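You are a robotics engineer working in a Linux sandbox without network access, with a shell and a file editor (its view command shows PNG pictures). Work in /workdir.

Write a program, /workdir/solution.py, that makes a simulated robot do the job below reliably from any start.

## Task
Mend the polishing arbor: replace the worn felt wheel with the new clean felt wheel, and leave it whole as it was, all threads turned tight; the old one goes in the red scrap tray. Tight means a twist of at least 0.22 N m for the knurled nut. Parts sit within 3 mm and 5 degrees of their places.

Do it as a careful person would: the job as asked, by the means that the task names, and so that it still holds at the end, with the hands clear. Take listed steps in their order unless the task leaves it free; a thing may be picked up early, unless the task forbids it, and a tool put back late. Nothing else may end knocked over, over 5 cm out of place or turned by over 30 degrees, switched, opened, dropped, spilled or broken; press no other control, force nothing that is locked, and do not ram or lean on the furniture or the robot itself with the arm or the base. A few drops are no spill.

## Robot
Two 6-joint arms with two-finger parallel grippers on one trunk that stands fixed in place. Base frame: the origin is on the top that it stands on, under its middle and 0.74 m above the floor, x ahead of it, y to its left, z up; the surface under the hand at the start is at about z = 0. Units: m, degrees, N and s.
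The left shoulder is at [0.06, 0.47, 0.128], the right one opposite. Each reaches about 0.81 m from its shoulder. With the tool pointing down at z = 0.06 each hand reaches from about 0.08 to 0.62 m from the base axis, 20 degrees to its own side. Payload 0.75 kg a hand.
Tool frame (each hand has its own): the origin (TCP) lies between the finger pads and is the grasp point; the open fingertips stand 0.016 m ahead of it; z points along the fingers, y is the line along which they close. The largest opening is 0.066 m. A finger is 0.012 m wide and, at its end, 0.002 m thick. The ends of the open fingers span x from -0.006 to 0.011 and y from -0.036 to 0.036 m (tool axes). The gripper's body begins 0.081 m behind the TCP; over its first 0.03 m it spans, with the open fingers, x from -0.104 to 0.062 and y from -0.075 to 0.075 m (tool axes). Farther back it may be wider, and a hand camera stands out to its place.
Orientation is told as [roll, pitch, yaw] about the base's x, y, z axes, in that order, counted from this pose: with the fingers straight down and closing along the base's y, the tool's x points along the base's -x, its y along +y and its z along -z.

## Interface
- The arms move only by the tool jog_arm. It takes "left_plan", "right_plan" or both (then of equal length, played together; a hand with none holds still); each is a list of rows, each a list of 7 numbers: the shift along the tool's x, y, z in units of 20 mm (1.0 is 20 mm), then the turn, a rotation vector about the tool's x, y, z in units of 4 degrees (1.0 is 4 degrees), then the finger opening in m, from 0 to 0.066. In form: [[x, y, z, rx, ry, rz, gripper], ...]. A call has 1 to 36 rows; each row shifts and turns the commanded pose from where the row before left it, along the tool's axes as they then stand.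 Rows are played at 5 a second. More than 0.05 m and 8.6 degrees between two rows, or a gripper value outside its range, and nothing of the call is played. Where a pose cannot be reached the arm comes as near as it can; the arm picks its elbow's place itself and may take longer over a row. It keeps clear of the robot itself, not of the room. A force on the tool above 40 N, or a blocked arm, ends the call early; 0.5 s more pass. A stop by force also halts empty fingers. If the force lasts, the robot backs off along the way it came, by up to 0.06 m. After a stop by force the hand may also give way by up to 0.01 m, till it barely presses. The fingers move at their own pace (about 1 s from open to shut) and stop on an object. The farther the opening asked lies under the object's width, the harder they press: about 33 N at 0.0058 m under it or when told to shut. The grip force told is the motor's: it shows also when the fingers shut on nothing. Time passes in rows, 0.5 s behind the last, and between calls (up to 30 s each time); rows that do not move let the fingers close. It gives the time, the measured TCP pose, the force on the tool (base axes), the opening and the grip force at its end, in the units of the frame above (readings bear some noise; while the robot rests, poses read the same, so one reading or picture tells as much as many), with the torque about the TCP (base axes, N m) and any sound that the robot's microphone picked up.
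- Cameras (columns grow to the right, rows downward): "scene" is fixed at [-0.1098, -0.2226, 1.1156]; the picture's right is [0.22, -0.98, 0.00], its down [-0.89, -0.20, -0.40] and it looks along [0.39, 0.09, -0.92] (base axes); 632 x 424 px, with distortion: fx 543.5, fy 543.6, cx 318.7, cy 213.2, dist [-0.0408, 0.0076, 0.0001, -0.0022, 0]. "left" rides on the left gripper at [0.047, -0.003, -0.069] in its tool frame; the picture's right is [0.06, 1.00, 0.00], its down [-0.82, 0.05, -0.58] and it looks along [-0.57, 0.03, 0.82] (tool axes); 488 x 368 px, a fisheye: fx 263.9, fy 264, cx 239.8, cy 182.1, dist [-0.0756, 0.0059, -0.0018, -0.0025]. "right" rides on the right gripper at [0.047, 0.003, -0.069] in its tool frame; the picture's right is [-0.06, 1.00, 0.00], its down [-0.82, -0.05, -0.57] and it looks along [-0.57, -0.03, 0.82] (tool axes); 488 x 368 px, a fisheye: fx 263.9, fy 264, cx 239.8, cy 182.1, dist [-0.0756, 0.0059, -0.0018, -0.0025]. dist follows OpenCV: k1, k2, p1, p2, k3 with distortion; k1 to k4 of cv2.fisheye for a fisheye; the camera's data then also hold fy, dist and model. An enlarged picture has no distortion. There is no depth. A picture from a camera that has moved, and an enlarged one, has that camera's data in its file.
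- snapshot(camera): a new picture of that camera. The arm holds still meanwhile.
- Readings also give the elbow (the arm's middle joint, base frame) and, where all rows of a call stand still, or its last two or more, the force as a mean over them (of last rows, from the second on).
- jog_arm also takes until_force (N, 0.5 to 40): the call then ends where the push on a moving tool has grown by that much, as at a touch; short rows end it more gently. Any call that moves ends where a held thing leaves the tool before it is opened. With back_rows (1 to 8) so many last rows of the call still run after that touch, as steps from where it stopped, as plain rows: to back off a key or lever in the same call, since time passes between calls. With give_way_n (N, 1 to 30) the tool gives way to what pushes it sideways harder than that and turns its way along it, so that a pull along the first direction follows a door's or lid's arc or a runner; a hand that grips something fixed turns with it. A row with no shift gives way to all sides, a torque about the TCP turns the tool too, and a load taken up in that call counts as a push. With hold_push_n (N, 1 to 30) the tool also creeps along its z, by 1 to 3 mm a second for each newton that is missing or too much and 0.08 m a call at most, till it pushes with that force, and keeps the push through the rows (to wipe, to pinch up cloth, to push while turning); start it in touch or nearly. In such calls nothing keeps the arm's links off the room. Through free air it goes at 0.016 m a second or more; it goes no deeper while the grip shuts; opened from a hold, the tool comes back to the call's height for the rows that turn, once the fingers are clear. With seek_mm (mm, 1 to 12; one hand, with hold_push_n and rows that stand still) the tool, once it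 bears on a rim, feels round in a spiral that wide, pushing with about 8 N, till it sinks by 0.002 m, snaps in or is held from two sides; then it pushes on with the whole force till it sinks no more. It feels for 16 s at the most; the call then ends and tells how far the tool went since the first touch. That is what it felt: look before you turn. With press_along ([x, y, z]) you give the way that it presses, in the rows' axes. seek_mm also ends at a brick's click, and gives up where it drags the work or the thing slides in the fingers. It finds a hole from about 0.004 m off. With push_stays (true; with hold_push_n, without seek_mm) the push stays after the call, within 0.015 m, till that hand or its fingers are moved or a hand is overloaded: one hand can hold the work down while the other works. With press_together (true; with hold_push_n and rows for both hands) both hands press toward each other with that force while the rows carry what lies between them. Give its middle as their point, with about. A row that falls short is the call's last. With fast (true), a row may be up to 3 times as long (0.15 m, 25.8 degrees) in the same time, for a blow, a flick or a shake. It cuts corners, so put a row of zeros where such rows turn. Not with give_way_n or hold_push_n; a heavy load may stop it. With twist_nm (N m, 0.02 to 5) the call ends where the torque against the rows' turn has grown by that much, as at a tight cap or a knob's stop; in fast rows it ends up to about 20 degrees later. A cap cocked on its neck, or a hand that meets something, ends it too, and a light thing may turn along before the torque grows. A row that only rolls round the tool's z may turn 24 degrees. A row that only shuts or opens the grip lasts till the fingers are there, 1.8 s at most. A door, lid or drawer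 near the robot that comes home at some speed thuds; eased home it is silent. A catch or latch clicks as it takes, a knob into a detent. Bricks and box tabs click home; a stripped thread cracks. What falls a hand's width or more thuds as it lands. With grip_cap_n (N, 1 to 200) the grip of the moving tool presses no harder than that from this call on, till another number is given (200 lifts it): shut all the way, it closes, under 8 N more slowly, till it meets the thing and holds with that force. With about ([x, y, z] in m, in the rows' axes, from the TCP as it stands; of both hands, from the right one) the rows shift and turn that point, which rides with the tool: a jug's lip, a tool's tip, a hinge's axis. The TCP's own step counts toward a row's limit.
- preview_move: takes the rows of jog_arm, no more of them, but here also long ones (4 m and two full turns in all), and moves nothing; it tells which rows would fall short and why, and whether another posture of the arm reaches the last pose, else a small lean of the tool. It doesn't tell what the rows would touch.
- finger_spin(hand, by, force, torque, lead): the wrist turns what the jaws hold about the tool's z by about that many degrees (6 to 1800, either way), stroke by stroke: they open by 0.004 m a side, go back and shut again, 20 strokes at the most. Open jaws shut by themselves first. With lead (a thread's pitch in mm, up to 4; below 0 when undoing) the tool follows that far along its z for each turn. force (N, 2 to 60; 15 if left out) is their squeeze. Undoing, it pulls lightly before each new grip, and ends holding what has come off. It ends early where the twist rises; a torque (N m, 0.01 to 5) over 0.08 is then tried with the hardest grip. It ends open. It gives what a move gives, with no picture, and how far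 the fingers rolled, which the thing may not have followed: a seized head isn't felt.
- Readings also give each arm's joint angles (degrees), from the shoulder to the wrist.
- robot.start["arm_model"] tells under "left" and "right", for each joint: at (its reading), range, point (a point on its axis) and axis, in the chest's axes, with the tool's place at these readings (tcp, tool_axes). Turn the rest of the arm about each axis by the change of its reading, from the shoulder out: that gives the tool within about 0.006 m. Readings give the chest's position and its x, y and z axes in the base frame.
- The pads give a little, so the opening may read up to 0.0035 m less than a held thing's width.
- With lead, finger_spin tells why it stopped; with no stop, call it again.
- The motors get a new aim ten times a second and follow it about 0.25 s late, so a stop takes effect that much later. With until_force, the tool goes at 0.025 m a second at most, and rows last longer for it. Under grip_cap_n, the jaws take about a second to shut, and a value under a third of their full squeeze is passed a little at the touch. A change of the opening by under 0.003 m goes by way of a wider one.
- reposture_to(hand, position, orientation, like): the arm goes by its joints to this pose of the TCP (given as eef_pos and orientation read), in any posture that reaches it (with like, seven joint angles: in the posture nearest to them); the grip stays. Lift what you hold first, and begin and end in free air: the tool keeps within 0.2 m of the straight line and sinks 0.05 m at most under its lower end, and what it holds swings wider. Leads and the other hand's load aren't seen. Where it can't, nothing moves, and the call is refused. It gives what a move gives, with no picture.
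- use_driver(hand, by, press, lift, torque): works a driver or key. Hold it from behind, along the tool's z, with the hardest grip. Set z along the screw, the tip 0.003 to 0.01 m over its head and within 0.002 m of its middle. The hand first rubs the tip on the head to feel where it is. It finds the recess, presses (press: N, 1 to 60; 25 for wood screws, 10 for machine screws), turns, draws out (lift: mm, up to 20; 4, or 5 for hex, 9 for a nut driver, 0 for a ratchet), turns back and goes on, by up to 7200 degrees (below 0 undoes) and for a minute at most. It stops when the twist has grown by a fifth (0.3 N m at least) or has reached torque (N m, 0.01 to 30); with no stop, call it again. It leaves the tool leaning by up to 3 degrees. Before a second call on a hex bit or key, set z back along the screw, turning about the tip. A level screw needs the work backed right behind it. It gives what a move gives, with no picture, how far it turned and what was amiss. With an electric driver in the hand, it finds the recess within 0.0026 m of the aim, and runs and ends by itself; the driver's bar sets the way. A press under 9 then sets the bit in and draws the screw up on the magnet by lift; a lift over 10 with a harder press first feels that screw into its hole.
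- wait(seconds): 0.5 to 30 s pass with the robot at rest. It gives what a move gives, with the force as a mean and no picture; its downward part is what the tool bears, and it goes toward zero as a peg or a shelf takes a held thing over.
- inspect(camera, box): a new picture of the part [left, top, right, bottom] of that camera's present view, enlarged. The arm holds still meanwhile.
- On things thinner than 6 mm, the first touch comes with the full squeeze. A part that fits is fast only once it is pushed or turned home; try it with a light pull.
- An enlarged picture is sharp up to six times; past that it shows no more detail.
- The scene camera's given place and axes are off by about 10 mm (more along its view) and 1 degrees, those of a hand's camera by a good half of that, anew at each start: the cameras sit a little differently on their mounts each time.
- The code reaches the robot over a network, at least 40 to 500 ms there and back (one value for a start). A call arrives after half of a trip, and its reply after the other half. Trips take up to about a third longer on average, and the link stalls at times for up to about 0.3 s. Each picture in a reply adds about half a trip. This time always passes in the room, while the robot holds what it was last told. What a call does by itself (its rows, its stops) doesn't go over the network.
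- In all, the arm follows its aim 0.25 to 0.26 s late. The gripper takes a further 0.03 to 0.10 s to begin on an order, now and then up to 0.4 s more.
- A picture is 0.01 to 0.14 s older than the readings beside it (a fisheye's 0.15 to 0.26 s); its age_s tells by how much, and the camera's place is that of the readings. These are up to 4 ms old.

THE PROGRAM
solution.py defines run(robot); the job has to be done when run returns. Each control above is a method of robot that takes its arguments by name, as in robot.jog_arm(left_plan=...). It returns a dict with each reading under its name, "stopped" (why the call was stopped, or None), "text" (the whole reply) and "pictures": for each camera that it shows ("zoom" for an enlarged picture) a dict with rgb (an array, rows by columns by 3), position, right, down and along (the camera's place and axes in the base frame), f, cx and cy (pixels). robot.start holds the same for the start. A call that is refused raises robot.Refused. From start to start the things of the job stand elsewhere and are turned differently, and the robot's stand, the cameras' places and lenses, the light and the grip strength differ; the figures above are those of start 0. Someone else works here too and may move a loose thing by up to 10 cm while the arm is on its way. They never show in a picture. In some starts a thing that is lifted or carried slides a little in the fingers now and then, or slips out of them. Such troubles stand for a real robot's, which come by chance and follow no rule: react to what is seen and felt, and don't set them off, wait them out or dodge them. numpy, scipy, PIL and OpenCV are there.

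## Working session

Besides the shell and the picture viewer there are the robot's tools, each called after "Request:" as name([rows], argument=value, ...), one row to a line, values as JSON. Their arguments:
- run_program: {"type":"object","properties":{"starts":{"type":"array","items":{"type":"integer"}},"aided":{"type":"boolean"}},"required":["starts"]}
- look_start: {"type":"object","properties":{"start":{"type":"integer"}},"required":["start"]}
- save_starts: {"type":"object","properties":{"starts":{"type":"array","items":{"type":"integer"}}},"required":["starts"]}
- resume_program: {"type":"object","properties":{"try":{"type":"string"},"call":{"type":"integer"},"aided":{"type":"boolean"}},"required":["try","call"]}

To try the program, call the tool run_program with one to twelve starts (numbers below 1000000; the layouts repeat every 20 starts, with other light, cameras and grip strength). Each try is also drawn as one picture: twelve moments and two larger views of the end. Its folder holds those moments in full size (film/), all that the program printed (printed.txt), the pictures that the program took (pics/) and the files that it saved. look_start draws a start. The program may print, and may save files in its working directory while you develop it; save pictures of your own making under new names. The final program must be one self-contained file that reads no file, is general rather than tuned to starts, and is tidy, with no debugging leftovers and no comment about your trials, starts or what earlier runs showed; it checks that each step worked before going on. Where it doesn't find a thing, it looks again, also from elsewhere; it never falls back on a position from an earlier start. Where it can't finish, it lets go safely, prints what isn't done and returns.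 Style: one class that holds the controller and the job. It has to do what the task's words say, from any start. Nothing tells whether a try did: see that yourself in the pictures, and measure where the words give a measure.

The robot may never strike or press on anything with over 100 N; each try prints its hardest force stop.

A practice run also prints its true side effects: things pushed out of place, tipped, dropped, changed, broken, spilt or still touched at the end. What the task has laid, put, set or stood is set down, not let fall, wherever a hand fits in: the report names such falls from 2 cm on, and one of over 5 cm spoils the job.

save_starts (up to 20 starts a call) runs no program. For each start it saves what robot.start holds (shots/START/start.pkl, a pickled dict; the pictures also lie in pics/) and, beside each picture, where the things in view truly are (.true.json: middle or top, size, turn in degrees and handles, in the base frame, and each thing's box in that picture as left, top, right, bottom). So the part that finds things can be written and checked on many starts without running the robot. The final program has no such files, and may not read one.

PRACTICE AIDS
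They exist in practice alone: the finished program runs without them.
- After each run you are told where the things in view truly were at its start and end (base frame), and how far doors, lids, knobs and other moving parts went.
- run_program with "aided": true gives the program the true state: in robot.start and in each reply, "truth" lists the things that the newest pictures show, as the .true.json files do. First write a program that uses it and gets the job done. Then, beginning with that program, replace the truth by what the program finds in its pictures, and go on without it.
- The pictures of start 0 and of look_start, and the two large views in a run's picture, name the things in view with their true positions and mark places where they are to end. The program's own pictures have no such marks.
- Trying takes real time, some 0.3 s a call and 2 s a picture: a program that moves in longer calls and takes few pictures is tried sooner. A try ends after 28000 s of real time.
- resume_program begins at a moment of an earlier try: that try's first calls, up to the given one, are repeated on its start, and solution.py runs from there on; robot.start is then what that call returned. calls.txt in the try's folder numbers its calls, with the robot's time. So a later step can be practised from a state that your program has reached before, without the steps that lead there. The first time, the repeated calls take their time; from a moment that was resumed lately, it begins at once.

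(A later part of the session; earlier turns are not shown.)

```bash
cd /workdir; sed -n 1,420p dev/p3_job.py
```

```text
    # ------------------------------------------------------------ getting about

    def facing(self, hand, position, lean=0.0):
        return tool_axes(self.bearing(hand, position)[0], lean)

    def suits(self, hand, T, margin=0.0):
        """Whether the hand can work at this pose and rise from it, its body clear of the arbor."""
        middle = apply(inv(T) @ self.places["arbor"], 0.085 * UP)
        return (norm(middle - np.clip(middle, *BODY)) > 0.06 - margin
                and self.stretch(hand, raised(T, 0.07)) < REACH + margin)

    def room(self, name, T):
        """How far the hand, open at this pose, keeps from what is around a thing."""
        place = self.places[name][:3, 3]
        tips = apply(T, [[0.002, y, TIP] for y in (-0.038, 0.038)])
        # What stands behind the work may slope up from just beyond the thing.
        front = np.r_[tips, apply(T, [[BODY[0][0], y, -0.081] for y in (BODY[0][1], BODY[1][1])])]
        foot = max(self.places["arbor"][0, 3] + 0.09, place[0] + NUT_RADIUS)
        gaps = [ROOM, *(foot + 0.7 * front[:, 2] - front[:, 0])]
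        for other in self.places.keys() - {name} if name not in self.stack else []:
            for part in placed(self.thing(other).shape, self.places[other]):
                if part.points[:, 2].max() > tips[:, 2].min() - 0.002:
                    hull = cv2.convexHull(part.points[:, :2].astype(np.float32))
                    inside, *depths = (cv2.pointPolygonTest(hull, p[:2], True) for p in (place, *tips))
                    gaps += [depth if other == "tray" and inside > 0 else -depth for depth in depths]
        return min(gaps)

    def posture(self, position, poses, merit=lambda hand, axes: ROOM):
        """The hand and its most upright axes at a position for which all of poses(hand, axes) suit.

        Of these it takes the first whose merit reaches ROOM, or else the one that comes nearest.
        """
        options, hands = [], sorted(HANDS, key=lambda hand: self.bearing(hand, position)[1])
        for lean, swing, hand in product(LEANS, SWINGS, hands):
            axes = yawed(swing) @ self.facing(hand, position, lean)
            if all(self.suits(hand, T) for T in poses(hand, axes)):
                options.append((merit(hand, axes), hand, axes))
                if options[-1][0] >= ROOM:
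                    break
        if not options:
            raise Trouble("the work is out of reach")
        return max(options, key=lambda option: option[0])[1:]

    def travel(self, hand, goal):
        """Go to a pose, by way of a height at which the hand and its load clear the work."""
        here, stations = self.tool(hand), [goal]
        if norm((goal - here)[:2, 3]) > 0.02 or norm(difference(goal, here)[3:]) > rad(15):
            stations[:0] = [raised(T, CLEAR - T[2, 3]) for T in (here, goal) if T[2, 3] < CLEAR - 0.005]
        for T in stations:
            if self.move(hand, T):
                self.knocks += 1
                raise (Setback if self.knocks < 4 else Trouble)("the hand was stopped on its way")

    def park(self, hand, place=PARKING):
        shoulder, (heading, distance) = self.arms[hand].points[1], place
        position = shoulder * [1, 1, 0] + yawed(-np.sign(shoulder[1]) * heading) @ [distance, 0, 0.24]
        if norm(position - self.tool(hand)[:3, 3]) > 0.03:
            self.travel(hand, pose(position, self.facing(hand, position)))

    def roll(self, hand, angle, rise=0.0, step=rad(22), **options):
        """Turn the upright tool anticlockwise about its own axis, rising as it goes."""
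        start, count = self.arms[hand].command, max(1, int(np.ceil(abs(angle) / step - 1e-6)))
        return self.play(hand, [start @ pose(-UP * rise * k / count, yawed(-angle * k / count))
                                for k in range(1, count + 1)], **options)

    def wrist_roll(self, hand):
        T = self.reading(hand)
        return wrap(yaw_of(T[:3, :3] @ DOWN) - self.bearing(hand, T[:3, 3])[0])

    # ------------------------------------------------------------ finding things

    def thing(self, name):
        """A thing's description; the arbor's is put together from what is on it."""
        if name != "arbor":
            return THINGS[name]
        if not self.stack:
            return Thing(SPINDLE + PLATE, "plate")
        shape = [] if "nut" in self.stack else [STUD]
        for part in sorted(self.stack, key=self.stack.get, reverse=True):
            shape += placed(THINGS[part].shape, pose(UP * self.stack[part]))
        return Thing(shape + PLATE, "hub")

    def note(self, name, T):
        """Keep where a loose thing is, or with None that it has been taken up."""
        self.stack.pop(name, None)
        self.places.pop(name, None)
        if T is not None:
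            self.places[name] = T
            if norm((T - self.places["arbor"])[:2, 3]) < 0.008 and not askew(T):
                self.stack[name] = FLANGE_TOP if abs(T[2, 3] - FLANGE_TOP) < 0.004 else T[2, 3]

    def look_past(self, camera, name, points=None):
        """A picture for finding a thing, in which whatever else the hand holds is masked out."""
        view = self.look(camera, points)
        arm = self.arms.get(camera)
        if arm and arm.held is not None and arm.load != name:
            held = placed(THINGS[arm.load].shape, self.tool(camera) @ arm.held)
            view.hidden |= cover(view, [part.points for part in held], 5)
        return view

    def examine(self, camera, name, guess, slack=(0.02, 0.1, 0.1)):
        """The pose of a thing that is close to where it is expected, or None."""
        shape, underside = self.thing(name).shape, UPTURNED_NUT
        if name == "nut" and askew(guess):
            shape, underside, slack = mirroring(shape), mirroring(underside), (0.02, 0.3, 0.1)
        view = self.look_past(camera, name, apply(guess, points_of(shape)))
        result = register(view, shape, guess, slack)
        if name.endswith("wheel") and convincing(view, result):
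            result = fit(view, HUB_HOLES + shape, turned_to_holes(view, result.pose), 6, slack)
        if name == "nut" and camera in HANDS:
            other = best_of(register(view, underside, T, slack)
                            for T in (guess, result.pose @ pose(UP * (NUT_HEIGHT - KNURL))))
            if convincing(view, other):
                self.upturned, result = True, other
            elif convincing(view, result):
                self.upturned = False
        return result.pose if convincing(view, result) else None

    def could_hold_nut(self, points, propped=False):
        """Which of these points are by another thing or, unless propped, on the bench before its backdrop."""
        wood = self.bench.colours["wood"]
        pixels = np.clip(project(self.bench, points * [1, 1, 0]), 0, np.array(wood.shape[::-1]) - 1)
        before = wood[tuple(pixels.astype(int).T[::-1])] | (points[:, 0] < self.places["arbor"][0, 3])
        possible = before & (points[:, 0] > -0.15) & (points[:, 2] < 0.04) & (not propped)
        for name in self.places.keys() - {"nut"}:
            place = self.places[name][:3, 3]
            for part in self.thing(name).shape:
                possible |= ((norm((points - place)[:, :2], axis=1) < abs(part.points[:, :2]).max() + 0.025)
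                             & (points[:, 2] < place[2] + part.points[:, 2].max() + 0.03))
        return possible

    def find(self, camera, name, guesses):
        """The pose of a thing that is anywhere in a camera's view at about a guess's height, or None."""
        shape, marker = self.thing(name)[:2]
        view = self.look_past(camera, name)
        reach, slack = (12, (0.02, 0.02, 0.5)) if camera == "scene" else (30, (0.02, 0.1, 0.5))
        yaws = rad([0, 45, 90, 135] if name in ("arbor", "tray") else [0])
        possible = self.could_hold_nut if name == "nut" else lambda points: True

        def leads():
            for guess in guesses:
                for start in candidates(view, shape, guess, marker, possible):
                    rough = best_of(fit(view, shape, start @ pose(axes=yawed(yaw)), reach, slack, True)
                                    for yaw in yaws)
                    if rough.fill > 0.3 and rough.score > 0.2:
                        yield rough.pose, guess[2, 3]
            if name == "nut" and camera in HANDS:
                yield from ((T, T[2, 3]) for T in stray_nuts(view, possible))

        for T, height in leads():
            seen = self.examine(camera, name, T, slack)
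            if seen is not None and abs(seen[2, 3] - height) < (0.06 if camera == "scene" else 0.03):
                return seen
        return None

    def observe(self, hand, name, guesses=None):
        """Look from a hand: at a loose thing to learn its place, at the arbor to learn the hand's error."""
        guesses = guesses or [self.places[name]]
        for guess in guesses:
            seen = self.examine(hand, name, guess)
            if seen is not None:
                break
        else:
            seen = self.find(hand, name, guesses)
        if seen is None:
            return False
        if name == "arbor":
            known = self.places[name]
            reversed_ = abs(yaw_of(seen[:3, :3] @ known[:3, :3].T)) > np.pi / 2
            self.anchor(hand, seen @ pose(axes=yawed(np.pi * reversed_)), known)
        else:
            self.note(name, seen)
        return True

    def viewpoints(self):
        """Bring one camera after another to look over the bench, a hand that has lost its load first."""
        yield "scene"
        for hand in sorted(HANDS, key=lambda hand: self.arms[hand].load is None):
            for place in LOOKOUTS:
                self.park(hand, place)
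                yield hand
            self.park(hand)
        yield "scene"

    def search(self, name):
        """Find a thing anywhere on the bench."""
        for hand in HANDS:
            self.park(hand)
        if name in self.stack and self.examine("scene", name, self.places[name]) is not None:
            return
        for camera in self.viewpoints():
            seen = self.find(camera, name, [np.eye(4)])
            if seen is not None:
                eye = self.eye(camera)[:3, 3]
                foot = eye + (seen[:3, 3] - eye) * eye[2] / (eye[2] - seen[2, 3])
                self.places[name] = pose(foot, levelled(seen)[:3, :3])
                if name != "arbor":
                    self.note(name, seen if camera in HANDS else self.places[name])
                elif camera == "scene":
                    self.anchor(camera, seen, self.places[name])
                return
        raise Trouble(f"the {name} is nowhere to be seen")

    def locate(self, hand):
        """See where the thing is that the fingers have just let go of, or lost."""
        name, arbor, here = self.arms[hand].load, self.places["arbor"], self.tool(hand)
        guesses = [self.places[name]] if name in self.places else []
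        if norm((here - arbor)[:2, 3]) < 0.1:
            guesses += [raised(arbor, height) for height in THINGS[name].perches]
        guesses.append(pose(here[:3, 3] * [1, 1, 0]))
        if not self.observe(hand, name, guesses):
            self.move(hand, raised(here, 0.04))
            if not self.observe(hand, name, guesses):
                self.search(name)
        self.arms[hand].load = None

    def free_spots(self, hand):
        """Bare places on the bench, clear of the work and within easy reach, the best first."""
        arbor, lean, spots = self.places["arbor"][:3, 3], self.placing_lean(hand), []
        keep_off = [(np.zeros(3), 0.2), (arbor, 0.22)] + [(T[:3, 3], 0.18) for T in self.places.values()]
        for x, y in product(np.arange(0.04, arbor[0] + 0.03, 0.02), np.arange(-0.4, 0.41, 0.02)):
            p = np.array([x, y, 0])
            if 0.26 + 0.2 * np.sin(lean) < self.bearing(hand, p)[1] < 0.45:
                crowding = max(max(room - norm((p - q)[:2]), 0) for q, room in keep_off)
                handy = self.suits(hand, pose(p + 0.02 * UP, self.facing(hand, p, lean)))
                spots.append((bareness(self.bench, p) + handy - 10 * crowding - norm(p - arbor), x, y))
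        return [np.array([x, y, 0]) for _, x, y in sorted(spots, reverse=True)]

    # ------------------------------------------------------------ handling

    def grasp_pose(self, name, axes, T=None):
        """The tool's pose for holding a thing that stands at T; axes are for one that stands level."""
        T = self.places[name] if T is None else T
        if name == "nut" and askew(T):  # it is taken about its knurl, and stays askew in the fingers
            T = pose(apply(T, UP * (KNURL / 2 if self.upturned else NUT_HEIGHT - KNURL / 2)) - 0.012 * UP)
        tips = np.array([[-0.003, 0, TIP], [0.009, 0, TIP]]) @ axes.T
        pad = axes @ PAD
        return (pose(T[:3, 3], T[:3, :3] @ levelled(T)[:3, :3].T)
                @ pose([-pad[0], -pad[1], THINGS[name].floor - tips[:, 2].min()], axes))

    def grasp_merit(self, name, axes):
        """The fingers' room at a grasp, less a penalty if they would not close across the thing."""
        T = self.grasp_pose(name, axes)
        return self.room(name, T) - 0.1 * max(abs(T[:3, 1] @ self.places[name][:3, 2]) - 0.1, 0)

    def placing_lean(self, hand):
        """The lean, within what the hand can do, at which its load lies flattest."""
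        x, _, z = self.arms[hand].held[:3, 2]
        return np.clip(wrap(np.arctan2(-x, -z) - rad(15), np.pi) + rad(15), rad(-15), LEANS[-1])

    def placing_pose(self, hand, position):
        """The tool's pose for standing its load at a position, swung round as far as it has to be."""
        arm, poses = self.arms[hand], []
        for swing in SWINGS:
            axes = yawed(swing) @ self.facing(hand, position, self.placing_lean(hand))
            points = apply(arm.held, points_of(THINGS[arm.load].shape)) @ axes.T
            poses.append(pose(position - np.r_[points[:, :2].mean(axis=0), points[:, 2].min()], axes))
        return next((T for T in poses if self.suits(hand, T, 0.01)), poses[0])

    def approach(self, hand, name, goal, heights):
        """Come down on goal(), a pose by a thing, looking at the thing from each of these heights."""
        self.park(OTHER[hand])
        stage = 0
        for _ in range(10):
            aim = goal()
            for extra in (0, 0.04):
                self.travel(hand, raised(aim, heights[stage] + extra))
                if self.observe(hand, name):
                    stage = stage + 1 if norm((goal() - aim)[:3, 3]) < 0.02 else 0
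                    break
            else:
                if name == "arbor":
                    self.arms[hand].error = np.zeros(6)
                    raise Setback("the hand's camera does not show the arbor")
                self.search(name)
                stage = 0
            if stage == len(heights):
                return
        raise Setback(f"the hand could not be brought to the {name}")

    def take_hold(self, hand, name):
        arm = self.arms[hand]
        arm.load = name
        if abs(self.grip(hand, 0) - THINGS[name].width) > 0.004:
            raise Setback(f"the fingers did not shut on the {name}")
        arm.held = inv(self.tool(hand)) @ self.places[name]

    def check_hold(self, hand):
        """See how the load really sits in the fingers.  Returns whether it could be made out."""
        arm = self.arms[hand]
        seen = self.examine(hand, arm.load, self.tool(hand) @ arm.held)
        if seen is not None:
            arm.held = inv(self.tool(hand)) @ seen
        return seen is not None

    def pick(self, hand, name, axes):
        """Take a thing up, with the tool in axes()."""
        merit = self.grasp_merit(name, axes())

        def goal():
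            T = self.grasp_pose(name, axes())
            if not self.suits(hand, T, 0.015) or self.grasp_merit(name, axes()) < merit - 0.008:
                raise Setback(f"the {name} has to be taken another way")
            return T

        self.approach(hand, name, goal, (0.07, 0.03, 0))
        grasp = goal()
        self.settle(hand, grasp)
        self.take_hold(hand, name)
        self.note(name, None)
        if self.move(hand, raised(grasp, 0.07), 0.035, free=False):
            raise Setback(f"the {name} does not lift")

    def move_aside(self, name, favoured=None, spots=None):
        """Take a thing in the way that gets at it best, and set it down in the open."""
        hand, axes = self.posture(
            self.places[name][:3, 3], lambda _, axes: [self.grasp_pose(name, axes)],
            lambda hand, axes: self.grasp_merit(name, axes) - 0.003 * (favoured == OTHER[hand]))
        self.pick(hand, name, lambda: axes)
        self.put_aside(hand, spots)

    def lower(self, hand, goal, push, clearance=0.008):
        """Come down in steps towards a pose, until the load bears with this force or stalls.

        Down to clearance over that pose, the load is taken to touch nothing.
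        """
        heights = [(self.tool(hand) - goal)[2, 3]]
        for height in np.arange(heights[0] - 0.003, -0.025, -0.003):
            stopped = self.move(hand, raised(goal, height), free=height > clearance)
            heights.append((self.tool(hand) - goal)[2, 3])
            stalled = len(heights) > 3 and heights[-3] - heights[-1] < 0.0012
            if stopped or self.push(hand) > (5 if stalled else push):
                return
        raise Setback("nothing bears the load")

    def let_go(self, hand):
        """Stop pressing, and open the fingers."""
        self.arms[hand].held = None
        self.move(hand, self.tool(hand), free=False)
        self.grip(hand, OPEN)

    def release(self, hand):
        """Let go, lift the fingers clear and look where the thing is."""
        self.let_go(hand)
        self.move(hand, raised(self.tool(hand), 0.04), 0.06)
        self.locate(hand)

    def set_down(self, hand, position):
        arm = self.arms[hand]
        self.check_hold(hand)
        goal = self.placing_pose(hand, position)
        self.travel(hand, raised(goal, 0.015))
        self.lower(hand, goal, 9)
        self.note(arm.load, self.tool(hand) @ arm.held)
        self.release(hand)

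    def put_aside(self, hand, spots=None):
        """Set the load down on a bare place on the bench, or the barest that there is."""
        spots, seen = spots or self.free_spots(hand), []
        while spots and len(seen) < 4 and max(seen, default=[0])[0] < 0.8:
            spot = spots[0]
            self.travel(hand, raised(self.placing_pose(hand, spot), 0.07))
            seen.append((bareness(self.look_past(hand, "bench"), spot, doubt=1), *spot))
            spots = [p for p in spots if norm(p - spot) > 0.1]
        self.set_down(hand, np.array(max(seen)[1:]))

    # ------------------------------------------------------------ the nut

    def nut_hand(self):
        return min(HANDS, key=lambda hand: self.bearing(hand, self.places["arbor"][:3, 3])[1])

    def rise(self):
        """How far over its seat the nut is on the stud."""
        return self.stack["nut"] - NUT_SEAT

    def over_nut(self, hand, roll, T=None):
        """The upright tool's pose for holding the nut at T, with the wrist at this roll."""
        position = (self.places["nut"] if T is None else T)[:3, 3]
        return pose(position + UP * (THINGS["nut"].floor + TIP), yawed(roll) @ self.facing(hand, position))

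    def grip_nut(self, hand, roll):
        """Open, wind the wrist to this roll, and grip the nut on the stud."""
        self.arms[hand].held = None
        self.grip(hand, 0.055)
        self.roll(hand, roll - self.wrist_roll(hand))
        self.observe(hand, "nut")
        if "nut" not in self.stack:
            raise Setback("the nut has come off the stud")
        self.settle(hand, self.over_nut(hand, self.wrist_roll(hand)), 0.0008)
        self.take_hold(hand, "nut")

    def turn_nut(self, hand, way, lift=0.0, **options):
        """One stroke up (1) or down (-1) the thread.  Returns why it stopped early, if it did."""
        travel = np.clip(way * LEAD, -max(self.rise(), 0), LEAD)
        stopped = self.roll(hand, way * STROKE, travel + lift, **options)
        self.note("nut", raised(self.places["nut"], 0 if stopped else travel))
        return stopped

    def lifts_off(self, hand):
        """Try the nut with a light pull."""
        here = self.tool(hand)
        for height in (0.008, 0.012, 0.016):
            self.move(hand, raised(here, height), free=False)
            if self.push(hand) < -13:
                break
            if (self.tool(hand) - here)[2, 3] > 0.005:
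                self.note("nut", None)
                return True
        self.move(hand, here, free=False)
        return False

    def unscrew_nut(self, hand):
        self.approach(hand, "arbor", lambda: self.over_nut(hand, 0), (0.03, 0))
        for _ in range(14):
            self.grip_nut(hand, -STROKE / 2)
            ending = self.rise() + LEAD > THREAD - 0.002
            self.turn_nut(hand, 1, 0.004 * ending)
            if ending and self.lifts_off(hand):
                self.move(hand, raised(self.tool(hand), 0.025), 0.05)
                self.roll(hand, -self.wrist_roll(hand))
```

```bash
cd /workdir; sed -n 420,680p dev/p3_job.py
```

```text
                self.roll(hand, -self.wrist_roll(hand))
                return
        raise Trouble("the nut does not come off")

    def turn_over(self, hand):
        """Right the upturned nut in two leans of the hand, standing it on its rim between them."""
        def astray():
            return norm((self.places["nut"][:3, 3] - spot)[:2]) > 0.04

        def grasp():
            if astray() or askew(self.places["nut"]) != on_rim:
                raise Setback("the nut does not lie as it was put")
            return self.grasp_pose("nut", tool_axes(np.pi, 0 if on_rim else rad(-36)))

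        # The leaning hand needs the open bench between the shoulder and the trunk.
        spot, leant = self.arms[hand].points[1] * [0, 0.45, 0], tool_axes(np.pi, rad(50))
        if astray():
            self.move_aside("nut", hand, [spot])
        for on_rim in (False, True):
            self.approach(hand, "nut", grasp, (0.02, 0) if on_rim else (0.05, 0.02, 0))
            start, middle = grasp(), self.places["nut"][:3, 3] * [1, 1, 0] + NUT_RADIUS * UP
            end = pose(middle - leant @ PAD, leant)
            self.settle(hand, start)
            self.take_hold(hand, "nut")
            self.move(hand, raised(start, 0.015), 0.035, free=False)
            self.move(hand, raised(end, 0.01))
            self.lower(hand, end, 7)
            self.note("nut", self.tool(hand) @ self.arms[hand].held)
            self.let_go(hand)
            self.move(hand, raised(pose(end[:3, 3], tool_axes(np.pi)), 0.02))
        self.locate(hand)

    def start_nut(self, hand):
        """Bring the nut to the stud and turn it until the thread holds it."""
        arm, top = self.arms[hand], raised(self.places["arbor"], NUT_SEAT + THREAD)
        self.pick(hand, "nut", lambda: self.facing(hand, self.places["nut"][:3, 3]))
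        if self.upturned:
            raise Setback("the nut is upside down")
        self.approach(hand, "arbor", lambda: self.over_nut(hand, 0, top), (0.035,))
        for _ in range(3):
            self.roll(hand, STROKE / 2 - self.wrist_roll(hand))
            goal = self.over_nut(hand, STROKE / 2, top)
            self.approach(hand, "arbor", lambda: goal, (0.015,))
            if not self.check_hold(hand) or norm(arm.held[:2, 3]) > 0.003 or tilt_of(DOWN @ arm.held[:3, :3]) > rad(2.5):
                raise Setback("the nut does not sit square in the fingers")
            goal[:3, 3] += (top - goal @ arm.held)[:3, 3]
            self.settle(hand, raised(goal, 0.006), 0.0004)
            self.lower(hand, goal, 12)
            self.note("nut", top)
            self.turn_nut(hand, -1, step=rad(8), twist_nm=0.15)
            self.move(hand, self.tool(hand), free=False)
            if not self.lifts_off(hand):
                return
            self.move(hand, raised(goal, 0.015), 0.05)
        raise Setback("the thread does not take")

    def tighten_nut(self, hand):
        drags = []
        for _ in range(14):
            self.grip_nut(hand, STROKE / 2)
            if not self.turn_nut(hand, -1, step=rad(8), twist_nm=0.15):
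                drags.append(self.twist(hand))
                continue
            self.observe(hand, "nut")
            if self.rise() > 0.0025:
                self.release(hand)
                self.unscrew_nut(hand)
                raise Setback("the nut binds before it is home")
            drag = np.median(drags) if len(drags) > 2 else 0.08
            for _ in range(12):
                self.roll(hand, rad(-1.5))
                twist = self.twist(hand) - drag
                if twist > TIGHT:
                    break
            if twist > 0.8 * TIGHT:
                self.release(hand)
                return
        raise Trouble("the nut does not get tight")

    # ------------------------------------------------------------ the job

    def survey(self):
        """Calibrate the hand cameras and find the arbor, the clean wheel and the tray."""
        for hand in HANDS:
            self.park(hand)
        for hand in HANDS:
            for place in (PARKING, *LOOKOUTS):
                self.park(hand, place)
                if self.calibrate(hand):
                    break
            else:
                raise Trouble(f"the {hand} camera does not show its fingers")
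            self.park(hand)
        for name in ("arbor", "clean wheel", "tray"):
            self.search(name)
        for hand in HANDS:
            self.park(hand)
        self.bench = self.look("scene")

        # A hand knows better than the scene camera where the work is as a whole.
        over = self.places["arbor"][:3, 3] + 0.15 * UP
        hand, axes = self.posture(over, lambda _, axes: [pose(over, axes)])
        self.approach(hand, "arbor", lambda: pose(over, axes), (0.07,))
        shift = pose(-self.arms[hand].error[:3] * [1, 1, 0])
        self.arms[hand].error[:2] = 0
        self.scene = self.bench.camera = shift @ self.scene
        self.places = {name: shift @ T for name, T in self.places.items()}
        self.places |= {name: raised(self.places["arbor"], height) for name, height in self.stack.items()}

    def remove_nut(self):
        """Leave the nut flat on the open bench, where its hand can take it from straight above."""
        hand = self.nut_hand()
        if "nut" in self.stack:
            self.unscrew_nut(hand)
            self.put_aside(hand)
        for _ in range(4):
            T = self.places["nut"]
            above = self.grasp_pose("nut", self.facing(hand, T[:3, 3]))
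            if (T[2, 3] < 0.007 and not askew(T) and norm((T - self.places["tray"])[:2, 3]) > 0.1
                    and self.suits(hand, above, 0.01) and self.room("nut", above) >= ROOM):
                return
            self.move_aside("nut", hand)
        raise Setback("the nut does not lie in the open")

    def scrap_worn_wheel(self):
        name = "worn wheel"

        def poses(hand, axes):
            wheel, tray = self.places[name][:3, 3], self.places["tray"][:3, 3]
            swing = yawed(self.bearing(hand, tray)[0] - self.bearing(hand, wheel)[0])
            return [self.grasp_pose(name, axes), self.grasp_pose(name, swing @ axes, pose(tray))]

        def in_tray():
            T = self.placing_pose(hand, self.places["tray"][:3, 3] * [1, 1, 0])
            if not self.suits(hand, T, 0.02):
                raise Setback("the tray has to be reached another way")
            return T

        hand, axes = self.posture(self.places[name][:3, 3], poses)
        if self.seat is None:
            above = self.grasp_pose(name, axes)
            self.approach(hand, "arbor", lambda: above, (0.07, 0.03))
            if not self.observe(hand, name):
                raise Setback("the worn wheel's pin holes do not show")
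            self.seat = pose(self.places["arbor"][:3, 3] + FLANGE_TOP * UP, levelled(self.places[name])[:3, :3])
        self.pick(hand, name, lambda: axes)
        self.check_hold(hand)
        self.approach(hand, "tray", in_tray, (0.06,))
        self.set_down(hand, self.places["tray"][:3, 3] * [1, 1, 0] + 0.004 * UP)
        T = inv(levelled(self.places["tray"])) @ self.places[name]
        if abs(T[:2, 3]).max() > 0.036 or T[2, 3] > 0.018 or askew(T):
            raise Setback("the worn wheel does not lie in the tray")

    def wheel_axes(self, hand, axes):
        """How to hold the clean wheel so that its holes meet the pins once the tool is in these axes."""
        wheel = self.places["clean wheel"]
        heading, yaw = self.bearing(hand, wheel[:3, 3])[0], yaw_of(axes @ DOWN)
        wanted = yaw + yaw_of(wheel[:3, :3] @ self.seat[:3, :3].T)
        return yawed(heading + wrap(wanted - heading, np.pi) - yaw) @ axes

    def slide_on(self, hand, seat):
        """Lower the wheel down the spindle; ease it where it binds, and turn it to find the pins."""
        arm, goal, height = self.arms[hand], seat, 0.061
        wiggles = list(rad([2.5, -2.5, 5, -5, 7.5, -7.5]))
        self.settle(hand, raised(goal, height) @ inv(arm.held), 0.0004)
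        for _ in range(14):
            self.lower(hand, goal @ inv(arm.held), 13, SHAFT_HEIGHT + 0.002)
            self.check_hold(hand)
            wheel = self.tool(hand) @ arm.held
            before, height = height, (wheel - seat)[2, 3]
            if height < 0.003:
                return
            if tilt_of(wheel) > rad(4.5):  # it is wedged, and has to come off again
                break
            if height < PIN_HEIGHT + 0.003 and before - height < 0.002:
                if not wiggles:
                    break
                goal = seat @ pose(axes=yawed(wiggles.pop(0)))
            back = 0.012 if height > SHAFT_HEIGHT - 0.004 else 0.003
            self.move(hand, raised(goal, height + back) @ inv(arm.held), free=False)
        self.move(hand, raised(self.tool(hand), 0.075 - height), 0.035, free=False)
        raise Setback("the clean wheel does not go down on the flange")

    def mount_clean_wheel(self):
        name = "clean wheel"
        if self.places[name][2, 3] > 0.03:
            self.move_aside(name)
        hand, axes = self.posture(self.seat[:3, 3], lambda hand, axes: [
            self.grasp_pose(name, axes, self.seat), self.grasp_pose(name, self.wheel_axes(hand, axes))])
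        arm, planned = self.arms[hand], self.grasp_pose(name, axes, self.seat)

        # The wheel will hide the spindle, so the hand's error there is taken beforehand.
        self.approach(hand, "arbor", lambda: planned, (0.075, 0.06))
        self.pick(hand, name, lambda: self.wheel_axes(hand, axes))
        self.check_hold(hand)
        self.travel(hand, raised(planned, 0.075))
        if not self.check_hold(hand):
            raise Setback("the clean wheel cannot be made out in the fingers")
        seat = min((self.seat @ pose(axes=yawed(angle)) for angle in (0, np.pi)),
                   key=lambda T: norm(difference(T @ inv(arm.held), planned)))
        self.slide_on(hand, seat)
        self.note(name, self.tool(hand) @ arm.held)
        self.release(hand)
        if self.stack.get(name) != FLANGE_TOP:
            raise Setback("the clean wheel does not lie on the flange")

    def fit_nut(self):
        hand = self.nut_hand()
        if "nut" in self.stack and self.rise() < THREAD - 0.002:
            self.approach(hand, "arbor", lambda: self.over_nut(hand, 0), (0.03, 0))
        else:
            self.remove_nut()
            if self.upturned:
                self.turn_over(hand)
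                self.remove_nut()
            self.start_nut(hand)
        self.tighten_nut(hand)
        if "nut" not in self.stack or self.rise() > 0.0025:
            raise Setback("the nut is not home")

    def recover(self):
        """Empty the hands after a setback, and find out where what they handled is now."""
        for hand, arm in self.arms.items():
            if arm.held is not None and arm.load not in self.places:
                self.put_aside(hand)
            elif arm.load:
                self.release(hand)

    def attempt(self, step, tries=10):
        for count in range(tries):
            try:
                if count:
                    self.recover()
                return step()
            except Setback as setback:
                print(f"Setback: {setback}.")
        raise Trouble("there were too many setbacks")

    def run(self):
        steps = {"find the parts": self.survey,
                 "take off the nut": self.remove_nut,
                 "put the worn wheel in the tray": self.scrap_worn_wheel,
                 "mount the clean wheel": self.mount_clean_wheel,
                 "put on the nut and tighten it": self.fit_nut}
        try:
            for name in list(steps):
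                self.attempt(steps[name])
                del steps[name]
            print("Done: the clean wheel is on, its nut is tight, and the worn wheel is in the tray.")
        except (Trouble, self.robot.Refused) as trouble:
            print(f"Stopped: {trouble}. Not done: {'; '.join(steps)}.")
        for ending in (self.recover, lambda: self.park("left"), lambda: self.park("right")):
            try:
                self.attempt(ending, 2)
            except (Trouble, self.robot.Refused) as trouble:
                print(f"The hands could not be cleared: {trouble}.")
```

```bash
cd /workdir; cat dev/dbg.py; cat dev/mk.sh dev/final.sh dev/ed.py dev/off.sh; cat dev/e21c.py dev/e10.py; grep -n "def turn_over" -A45 dev_good3/p3_job.py; ls runs | tail -30
```

```text
import pickle, os, sys, types
_m=types.ModuleType('arb'); sys.modules['arb']=_m
for _c in (Thing,Outline): _c.__module__='arb'; setattr(_m,_c.__name__,_c)
np.set_printoptions(precision=4,suppress=True,linewidth=170)
_LOG=[]
def log(*a):
    with open('log.txt','a') as f: _print(*a,file=f)
def say(*a): log(*a); print(*a)
_fit=fit; _N=[0]; _LAST={}
def draw(view,shape,T,col=(0,255,0)):
    if not hasattr(view,'dbg'): view.dbg=np.ascontiguousarray(np.clip(view.image,0,255).astype(np.uint8)[...,::-1])
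    for part in shape:
        if part.weight:
            for u in project(view,apply(T,trace(view,part,T)[0]))[::2]:
                if 0<=u[0]<view.dbg.shape[1]-1 and 0<=u[1]<view.dbg.shape[0]-1: view.dbg[int(u[1]+.5),int(u[0]+.5)]=col
    cv2.imwrite(f'v{view.n:03d}_{view.name}.png',view.dbg)
def fit(view,shape,guess,*a,**k):
    r=_fit(view,shape,guess,*a,**k)
    with open('fits.pkl','ab') as f: pickle.dump((view.n,[p._replace(points=p.points.astype(np.float32)) for p in shape],guess,a,k,r.pose,r.score),f)
    draw(view,shape,r.pose,(0,255,0) if r.score>.6 else (0,0,255))
    log(f'   fit v{view.n}',f'{r.score:.2f}',' '.join(f'{k}:{v:.2f}' for k,v in r.scores.items() if v),'fill %.2f'%r.fill,'moved',fmt(difference(r.pose,guess)))
    return r
def fmt(d): return 'mm %5.1f %5.1f %5.1f deg %5.1f %5.1f %5.1f'%(*(d[:3]*1e3),*np.degrees(d[3:]))
class Spy:
    def __init__(s,r): s._r=r; s.start=r.start; s.Refused=r.Refused; s.n=0; s.job=None
    def __getattr__(s,k):
        f=getattr(s._r,k)
        def g(**a):
            r=f(**a); s.n+=1
            if k not in ('inspect','wait'):
                h=a.get('hand') or ('left' if 'left_plan' in a else 'right')
                o={x:y for x,y in a.items() if 'plan' not in x and x!='hand'}
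                extra=[l for l in r['text'].split('\n') if not l.startswith(('time','left_','right_','chest','left joints','right joints','truth'))and not(l.startswith('stops so far'))]
                if h+'_eef_pos' in r and (s.job is None or extra or o or len(a.get(h+'_plan',[]))!=1): log(f"#{s.n} {r['time']:.0f}s {k[:6]} {h[0]} {len(a.get(h+'_plan',[]))}",o or '',np.array(r[h+'_eef_pos'])*1e3,r[h+'_orientation'],'F',r[h+'_contact_force'],'M',r[h+'_wrist_torque'][2],'g',r[h+'_finger_gap'],r[h+'_grip_force'],' | '.join(extra))
            return r
        return g
class Dev(ArborJob):
    def __init__(s,robot,state=None):
        spy=Spy(robot)
        if state:
            d=pickle.load(open(state,'rb')); spy.n=d.pop('_n'); s.upturned=False; s.knocks=0; s.__dict__.update(d); s.robot=spy
            if 'gains' in d: s.woods={k:WOOD/v for k,v in d['gains'].items()}
            if not hasattr(s.bench,'glare'): s.bench.glare=np.zeros_like(s.bench.hidden)
            if 'left_eef_pos' in robot.start:
                old=s.now;s.now=robot.start
                for h in HANDS:
                    if norm(np.array(old[h+'_eef_pos'])-s.now[h+'_eef_pos'])>0.001 or abs(old[h+'_orientation'][2]-s.now[h+'_orientation'][2])>1: s.resync(h)
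        else: super().__init__(spy)
        spy.job=s
    def resync(self, hand):
        J = self.forward(hand, self.joints(hand))[1]
        self.arms[hand].command = nudged(self.reading(hand), J @ self.arms[hand].sag)
    def note(s,name,T):
        super().note(name,T)
        if T is not None: log('NOTE',name,(T[:3,3]*1e3).round(1),'tilt %.1f yaw %.1f'%(np.degrees(tilt_of(T)),np.degrees(yaw_of(T[:3,:3]))),'stack' if name in s.stack else '','UPTURNED' if name=='nut' and s.upturned else '')
    def recover(s):
        log('RECOVER'); s.save('recover%d'%s.robot.n); super().recover()
    def attempt(s,step,*a):
        log('STEP',step.__name__); super().attempt(step,*a); a or s.save(step.__name__)
    def save(s,tag):
        d={k:v for k,v in s.__dict__.items() if k!='robot'}; d['now']={k:v for k,v in s.now.items() if k!='pictures'}; d['_n']=s.robot.n
        pickle.dump(d,open(f'state_{tag}.pkl','wb')); log('== saved',tag,'at call',s.robot.n)
    def look(s,name,*a,**k):
        b=s.reading(name) if name in HANDS and not s.at_rest else None
        v=super().look(name,*a,**k); v.n=s.robot.n
        if b is not None: log('CREEP',fmt(difference(s.reading(name),b)))
        d=dict(v.__dict__); d['image']=v.image.astype(np.float16); d.pop('colours');d.pop('patches')
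        if name in HANDS: d['tool']=s.tool(name); d['gap']=s.gap(name)
        pickle.dump(d,open(f'v{v.n:03d}.pkl','wb')); draw(v,[],None)
        return v
    def check_hold(s,h):
        old=s.arms[h].held; r=super().check_hold(h); log('HOLD',r,s.arms[h].load,fmt(difference(s.arms[h].held,old)),'pos',(s.arms[h].held[:3,3]*1e3).round(1)); return r
    def lower(s,h,goal,*a,**k):
        s._low=[]; 
        try: r=super().lower(h,goal,*a,**k)
        finally: log('LOWER',s.arms[h].load,' '.join('%.1f/%.0f(%.1f,%.1f)'%((z-goal[2,3])*1e3,f,*((goal[:3,:3].T@np.r_[p-goal[:2,3],0])[:2]*1e3)) for z,f,p in s._low[-24:])); s._low=None
        return r
    def move(s,h,*a,**k):
        r=super().move(h,*a,**k)
        if getattr(s,'_low',None) is not None: s._low.append((s.tool(h)[2,3],s.now[h+'_contact_force'][2],s.tool(h)[:2,3]))
        return r
    def twist(s,h):
        t=super().twist(h); log('TWIST %.2f roll %.0f'%(t,np.degrees(s.wrist_roll(h)))); return t
    def lifts_off(s,h):
        z=s.tool(h)[2,3]; s._low=[]; r=super().lifts_off(h); log('PULL',r,' '.join('%.1f/%.0f'%((a-z)*1e3,f) for a,f,_ in s._low)); s._low=None; return r

def loadview(f):
    v=SimpleNamespace(**pickle.load(open(f,'rb'))); v.image=v.image.astype(np.float32); v.__dict__.setdefault('glare',np.zeros_like(v.hidden)); return prepare(v)

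_print=print
def print(*a): log(*a); _print(*a)
def say(*a): print(*a)
#!/bin/bash
cd /workdir/dev; cat p1_head.py p2_ctrl.py $(ls p3_job.py 2>/dev/null) dbg.py $1 > ../solution.py; python3 -m py_compile ../solution.py
#!/bin/bash
cd /workdir/dev; (cat p1_head.py p2_ctrl.py p3_job.py; printf 'def run(robot):\n    ArborJob(robot).run()\n') > ../solution.py; python3 -m py_compile ../solution.py
def sub(p,pairs):
    s=open(p).read()
    for a,b in pairs:
        assert s.count(a)==1,(s.count(a),a)
        s=s.replace(a,b)
    open(p,'w').write(s)
def between(p,a,b):
    s=open(p).read(); i=s.index(a); return s[i:s.index(b,i)] if b else s[i:]
P1,P2,P3=('/workdir/dev/'+x for x in ('p1_head.py','p2_ctrl.py','p3_job.py'))
#!/bin/bash
# offline test: off.sh script.py
mkdir -p /tmp/off; rm -f /tmp/off/*; cd /workdir/dev; cat p1_head.py p2_ctrl.py $(ls p3_job.py 2>/dev/null) dbg.py $1 > /tmp/off/t.py; cd /tmp/off; python3 t.py
class Drop(Dev):
    budget={'nut':3,'worn wheel':0,'clean wheel':0}
    def setup(s):
        s.rng=np.random.default_rng(int(abs(s.now['left_eef_pos'][0]*1e4)+abs(s.lenses['scene']['position'][0])*1e7)); s.left=dict(s.budget); s.truth={}
    def look(s,name,*a,**k):
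        r=s.robot._r; keep=r.inspect
        class R:
            def __getattr__(_,k): return getattr(r,k)
            def inspect(_,**a):
                x=keep(**a); s.truth=x.get('truth') or s.truth; return x
        s.robot._r=R()
        try: return super().look(name,*a,**k)
        finally: s.robot._r=r
    def note(s,name,T):
        super().note(name,T)
        if T is not None and name not in s.stack: log('   TRUTH',str([t for t in (s.truth if isinstance(s.truth,list) else s.truth.items()) if name.split()[0] in str(t).lower()[:60]])[:260])
    def travel(s,hand,goal):
        arm=s.arms[hand]
        if arm.held is not None and arm.load not in s.places and s.left[arm.load]>0 and not getattr(s,'busy',0) and s.rng.random()<0.6:
            here=s.tool(hand); arbor=s.places['arbor'][:3,3]
            ends=sorted((here,goal),key=lambda T:norm((T[:3,3]-arbor)[:2]))
            d=(ends[1]-ends[0])[:3,3]; L=norm(d[:2])+1e-6
            t=min(1,s.rng.choice([s.rng.uniform(0.01,0.05),s.rng.uniform(0.04,0.12),s.rng.uniform(0,L)])/L)
            p=ends[0][:3,3]+t*d; p[2]=CLEAR
            a=s.rng.uniform(0,2*np.pi); tilt=rad(s.rng.choice([0,10,25]))
            T=pose(p,turn(tilt*np.array([np.cos(a),np.sin(a),0]))@s.facing(hand,p,min(tilt_of(here[:3,:3]@DOWN),rad(20))))
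            super().travel(hand,T)
            s.left[arm.load]-=1
            print('INJECT',arm.load,'at',((p-arbor)*1e3).round(),'tilt %.0f'%np.degrees(tilt))
            arm.held=None; s.grip(hand,0.056); s.grip(hand,0)
            raise Setback('dropped on purpose')
        super().travel(hand,goal)
    def attempt(s,step,*a): 
        log('STEP',step.__name__); ArborJob.attempt(s,step,*(a or (14,))); a or s.save(step.__name__)
class T(Drop):
    budget={'nut':0,'worn wheel':0,'clean wheel':0}
def run(robot):
    s=T(robot); s.setup()
    s.attempt(s.survey); s.attempt(s.remove_nut)
    hand=s.nut_hand()
    def flip():
        s.remove_nut(); b=s.upturned; s.turn_over(hand); print('flip',hand,b,'->',s.upturned,'tilt %.0f'%np.degrees(tilt_of(s.places['nut'])))
    for _ in range(3): s.attempt(flip)
def run(robot):
    Dev(robot).run()
348:    def turn_over(self, hand):
349-        """Right the upturned nut in two leans of the hand, standing it on its rim between them."""
350-        def astray():
351-            return norm(self.places["nut"][:3, 3] - spot) > 0.04
352-
353-        def grasp():
354-            if astray():
355-                raise Setback("the nut is not where it was put")
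356-            return self.grasp_pose("nut", tool_axes(np.pi, rad(-36)))
357-
358-        def leant(angle):
359-            axes = tool_axes(np.pi, rad(angle))
360-            return pose(middle - axes @ PAD, axes)
361-
362-        # The leaning hand needs the open bench between the shoulder and the trunk.
363-        spot = self.arms[hand].points[1] * [0, 0.45, 0]
364-        if astray():
365-            self.move_aside("nut", [hand], [spot])
366-        self.approach(hand, "nut", grasp, (0.05, 0.02, 0))
367-        middle = self.places["nut"][:3, 3] + NUT_RADIUS * UP
368-        for start in (grasp(), leant(0)):
369-            self.settle(hand, start)
370-            self.take_hold(hand, "nut")
371-            self.move(hand, raised(start, 0.015), 0.035, free=False)
372-            self.move(hand, raised(leant(50), 0.01))
373-            self.lower(hand, leant(50), 7)
374-            self.let_go(hand)
375-        self.move(hand, raised(leant(0), 0.04))
376-        self.locate(hand)
377-
378-    def start_nut(self, hand):
379-        """Bring the nut to the stud and turn it until the thread holds it."""
380-        arm, top = self.arms[hand], raised(self.places["arbor"], NUT_SEAT + THREAD)
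381-        axes = self.grasp("nut", [hand])[1]
382-        self.pick(hand, "nut", lambda: axes)
383-        if self.upturned:
384-            raise Setback("the nut is upside down")
385-        self.approach(hand, "arbor", lambda: self.over_nut(hand, 0, top), (0.035,))
386-        for _ in range(3):
387-            self.roll(hand, STROKE / 2 - self.wrist_roll(hand))
388-            goal = self.over_nut(hand, STROKE / 2, top)
389-            self.approach(hand, "arbor", lambda: goal, (0.015,))
390-            if not self.check_hold(hand) or norm(arm.held[:2, 3]) > 0.003 or tilt_of(DOWN @ arm.held[:3, :3]) > rad(2.5):
391-                raise Setback("the nut does not sit square in the fingers")
392-            goal[:3, 3] += (top - goal @ arm.held)[:3, 3]
393-            self.settle(hand, raised(goal, 0.006), 0.0004)
040_start12
040_start13
040_start14
040_start15
040_start16
040_start18
040_start4
040_start5
040_start7
040_start8
041_start16
042_start0
043_start0
043_start1
043_start11
043_start16
043_start18
043_start2
043_start3
043_start4
043_start5
043_start6
043_start7
043_start9
044_start0
044_start11
044_start2
044_start217
044_start224
044_start5
```

```bash
cd /workdir; for s in 0 2 5 11 217 224; do echo "=== $s"; cat runs/044_start$s/printed.txt | head -20; done
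```

```text
=== 0
flip left False -> False tilt 178
Setback: the nut slipped out of the fingers.
flip left True -> False tilt 2
Setback: the nut slipped out of the fingers.
Setback: the nut slipped out of the fingers.
Setback: the nut does not lie as it was put.
Setback: the nut slipped out of the fingers.
flip left True -> False tilt 2
=== 2
Setback: the nut slipped out of the fingers.
flip right False -> True tilt 1
flip right True -> False tilt 1
Setback: the nut does not lie as it was put.
flip right False -> True tilt 1
=== 5
Setback: the nut slipped out of the fingers.
flip right True -> False tilt 1
flip right False -> True tilt 1
Setback: the nut does not lie as it was put.
Traceback (most recent call last):
  File "solution.py", line 1515, in run
    for _ in range(3): s.attempt(flip)
                       ~~~~~~~~~^^^^^^
  File "solution.py", line 1506, in attempt
    log('STEP',step.__name__); ArborJob.attempt(s,step,*(a or (14,))); a or s.save(step.__name__)
                               ~~~~~~~~~~~~~~~~^^^^^^^^^^^^^^^^^^^^^^
  File "solution.py", line 1354, in attempt
    self.recover()
    ~~~~~~~~~~~~^^
  File "solution.py", line 1437, in recover
    log('RECOVER'); s.save('recover%d'%s.robot.n); super().recover()
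=== 11
flip left False -> True tilt 1
Setback: the nut does not lie as it was put.
Traceback (most recent call last):
  File "solution.py", line 1515, in run
    for _ in range(3): s.attempt(flip)
                       ~~~~~~~~~^^^^^^
  File "solution.py", line 1506, in attempt
    log('STEP',step.__name__); ArborJob.attempt(s,step,*(a or (14,))); a or s.save(step.__name__)
                               ~~~~~~~~~~~~~~~~^^^^^^^^^^^^^^^^^^^^^^
  File "solution.py", line 1355, in attempt
    return step()
  File "solution.py", line 1514, in flip
    s.remove_nut(); b=s.upturned; s.turn_over(hand); print('flip',hand,b,'->',s.upturned,'tilt %.0f'%np.degrees(tilt_of(s.places['nut'])))
                                  ~~~~~~~~~~~^^^^^^
  File "solution.py", line 1141, in turn_over
    self.approach(hand, "nut", grasp, (0.02, 0) if on_rim else (0.05, 0.02, 0))
=== 217
flip left False -> True tilt 1
Setback: the nut does not lie as it was put.
Setback: the nut slipped out of the fingers.
Setback: the nut does not lie as it was put.
Setback: the nut slipped out of the fingers.
flip left False -> True tilt 1
Setback: the nut slipped out of the fingers.
flip left False -> True tilt 1
=== 224
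Setback: the nut does not lie as it was put.
flip left False -> True tilt 1
flip left True -> False tilt 1
Setback: the nut does not lie as it was put.
Setback: the nut slipped out of the fingers.
flip left False -> True tilt 1
```

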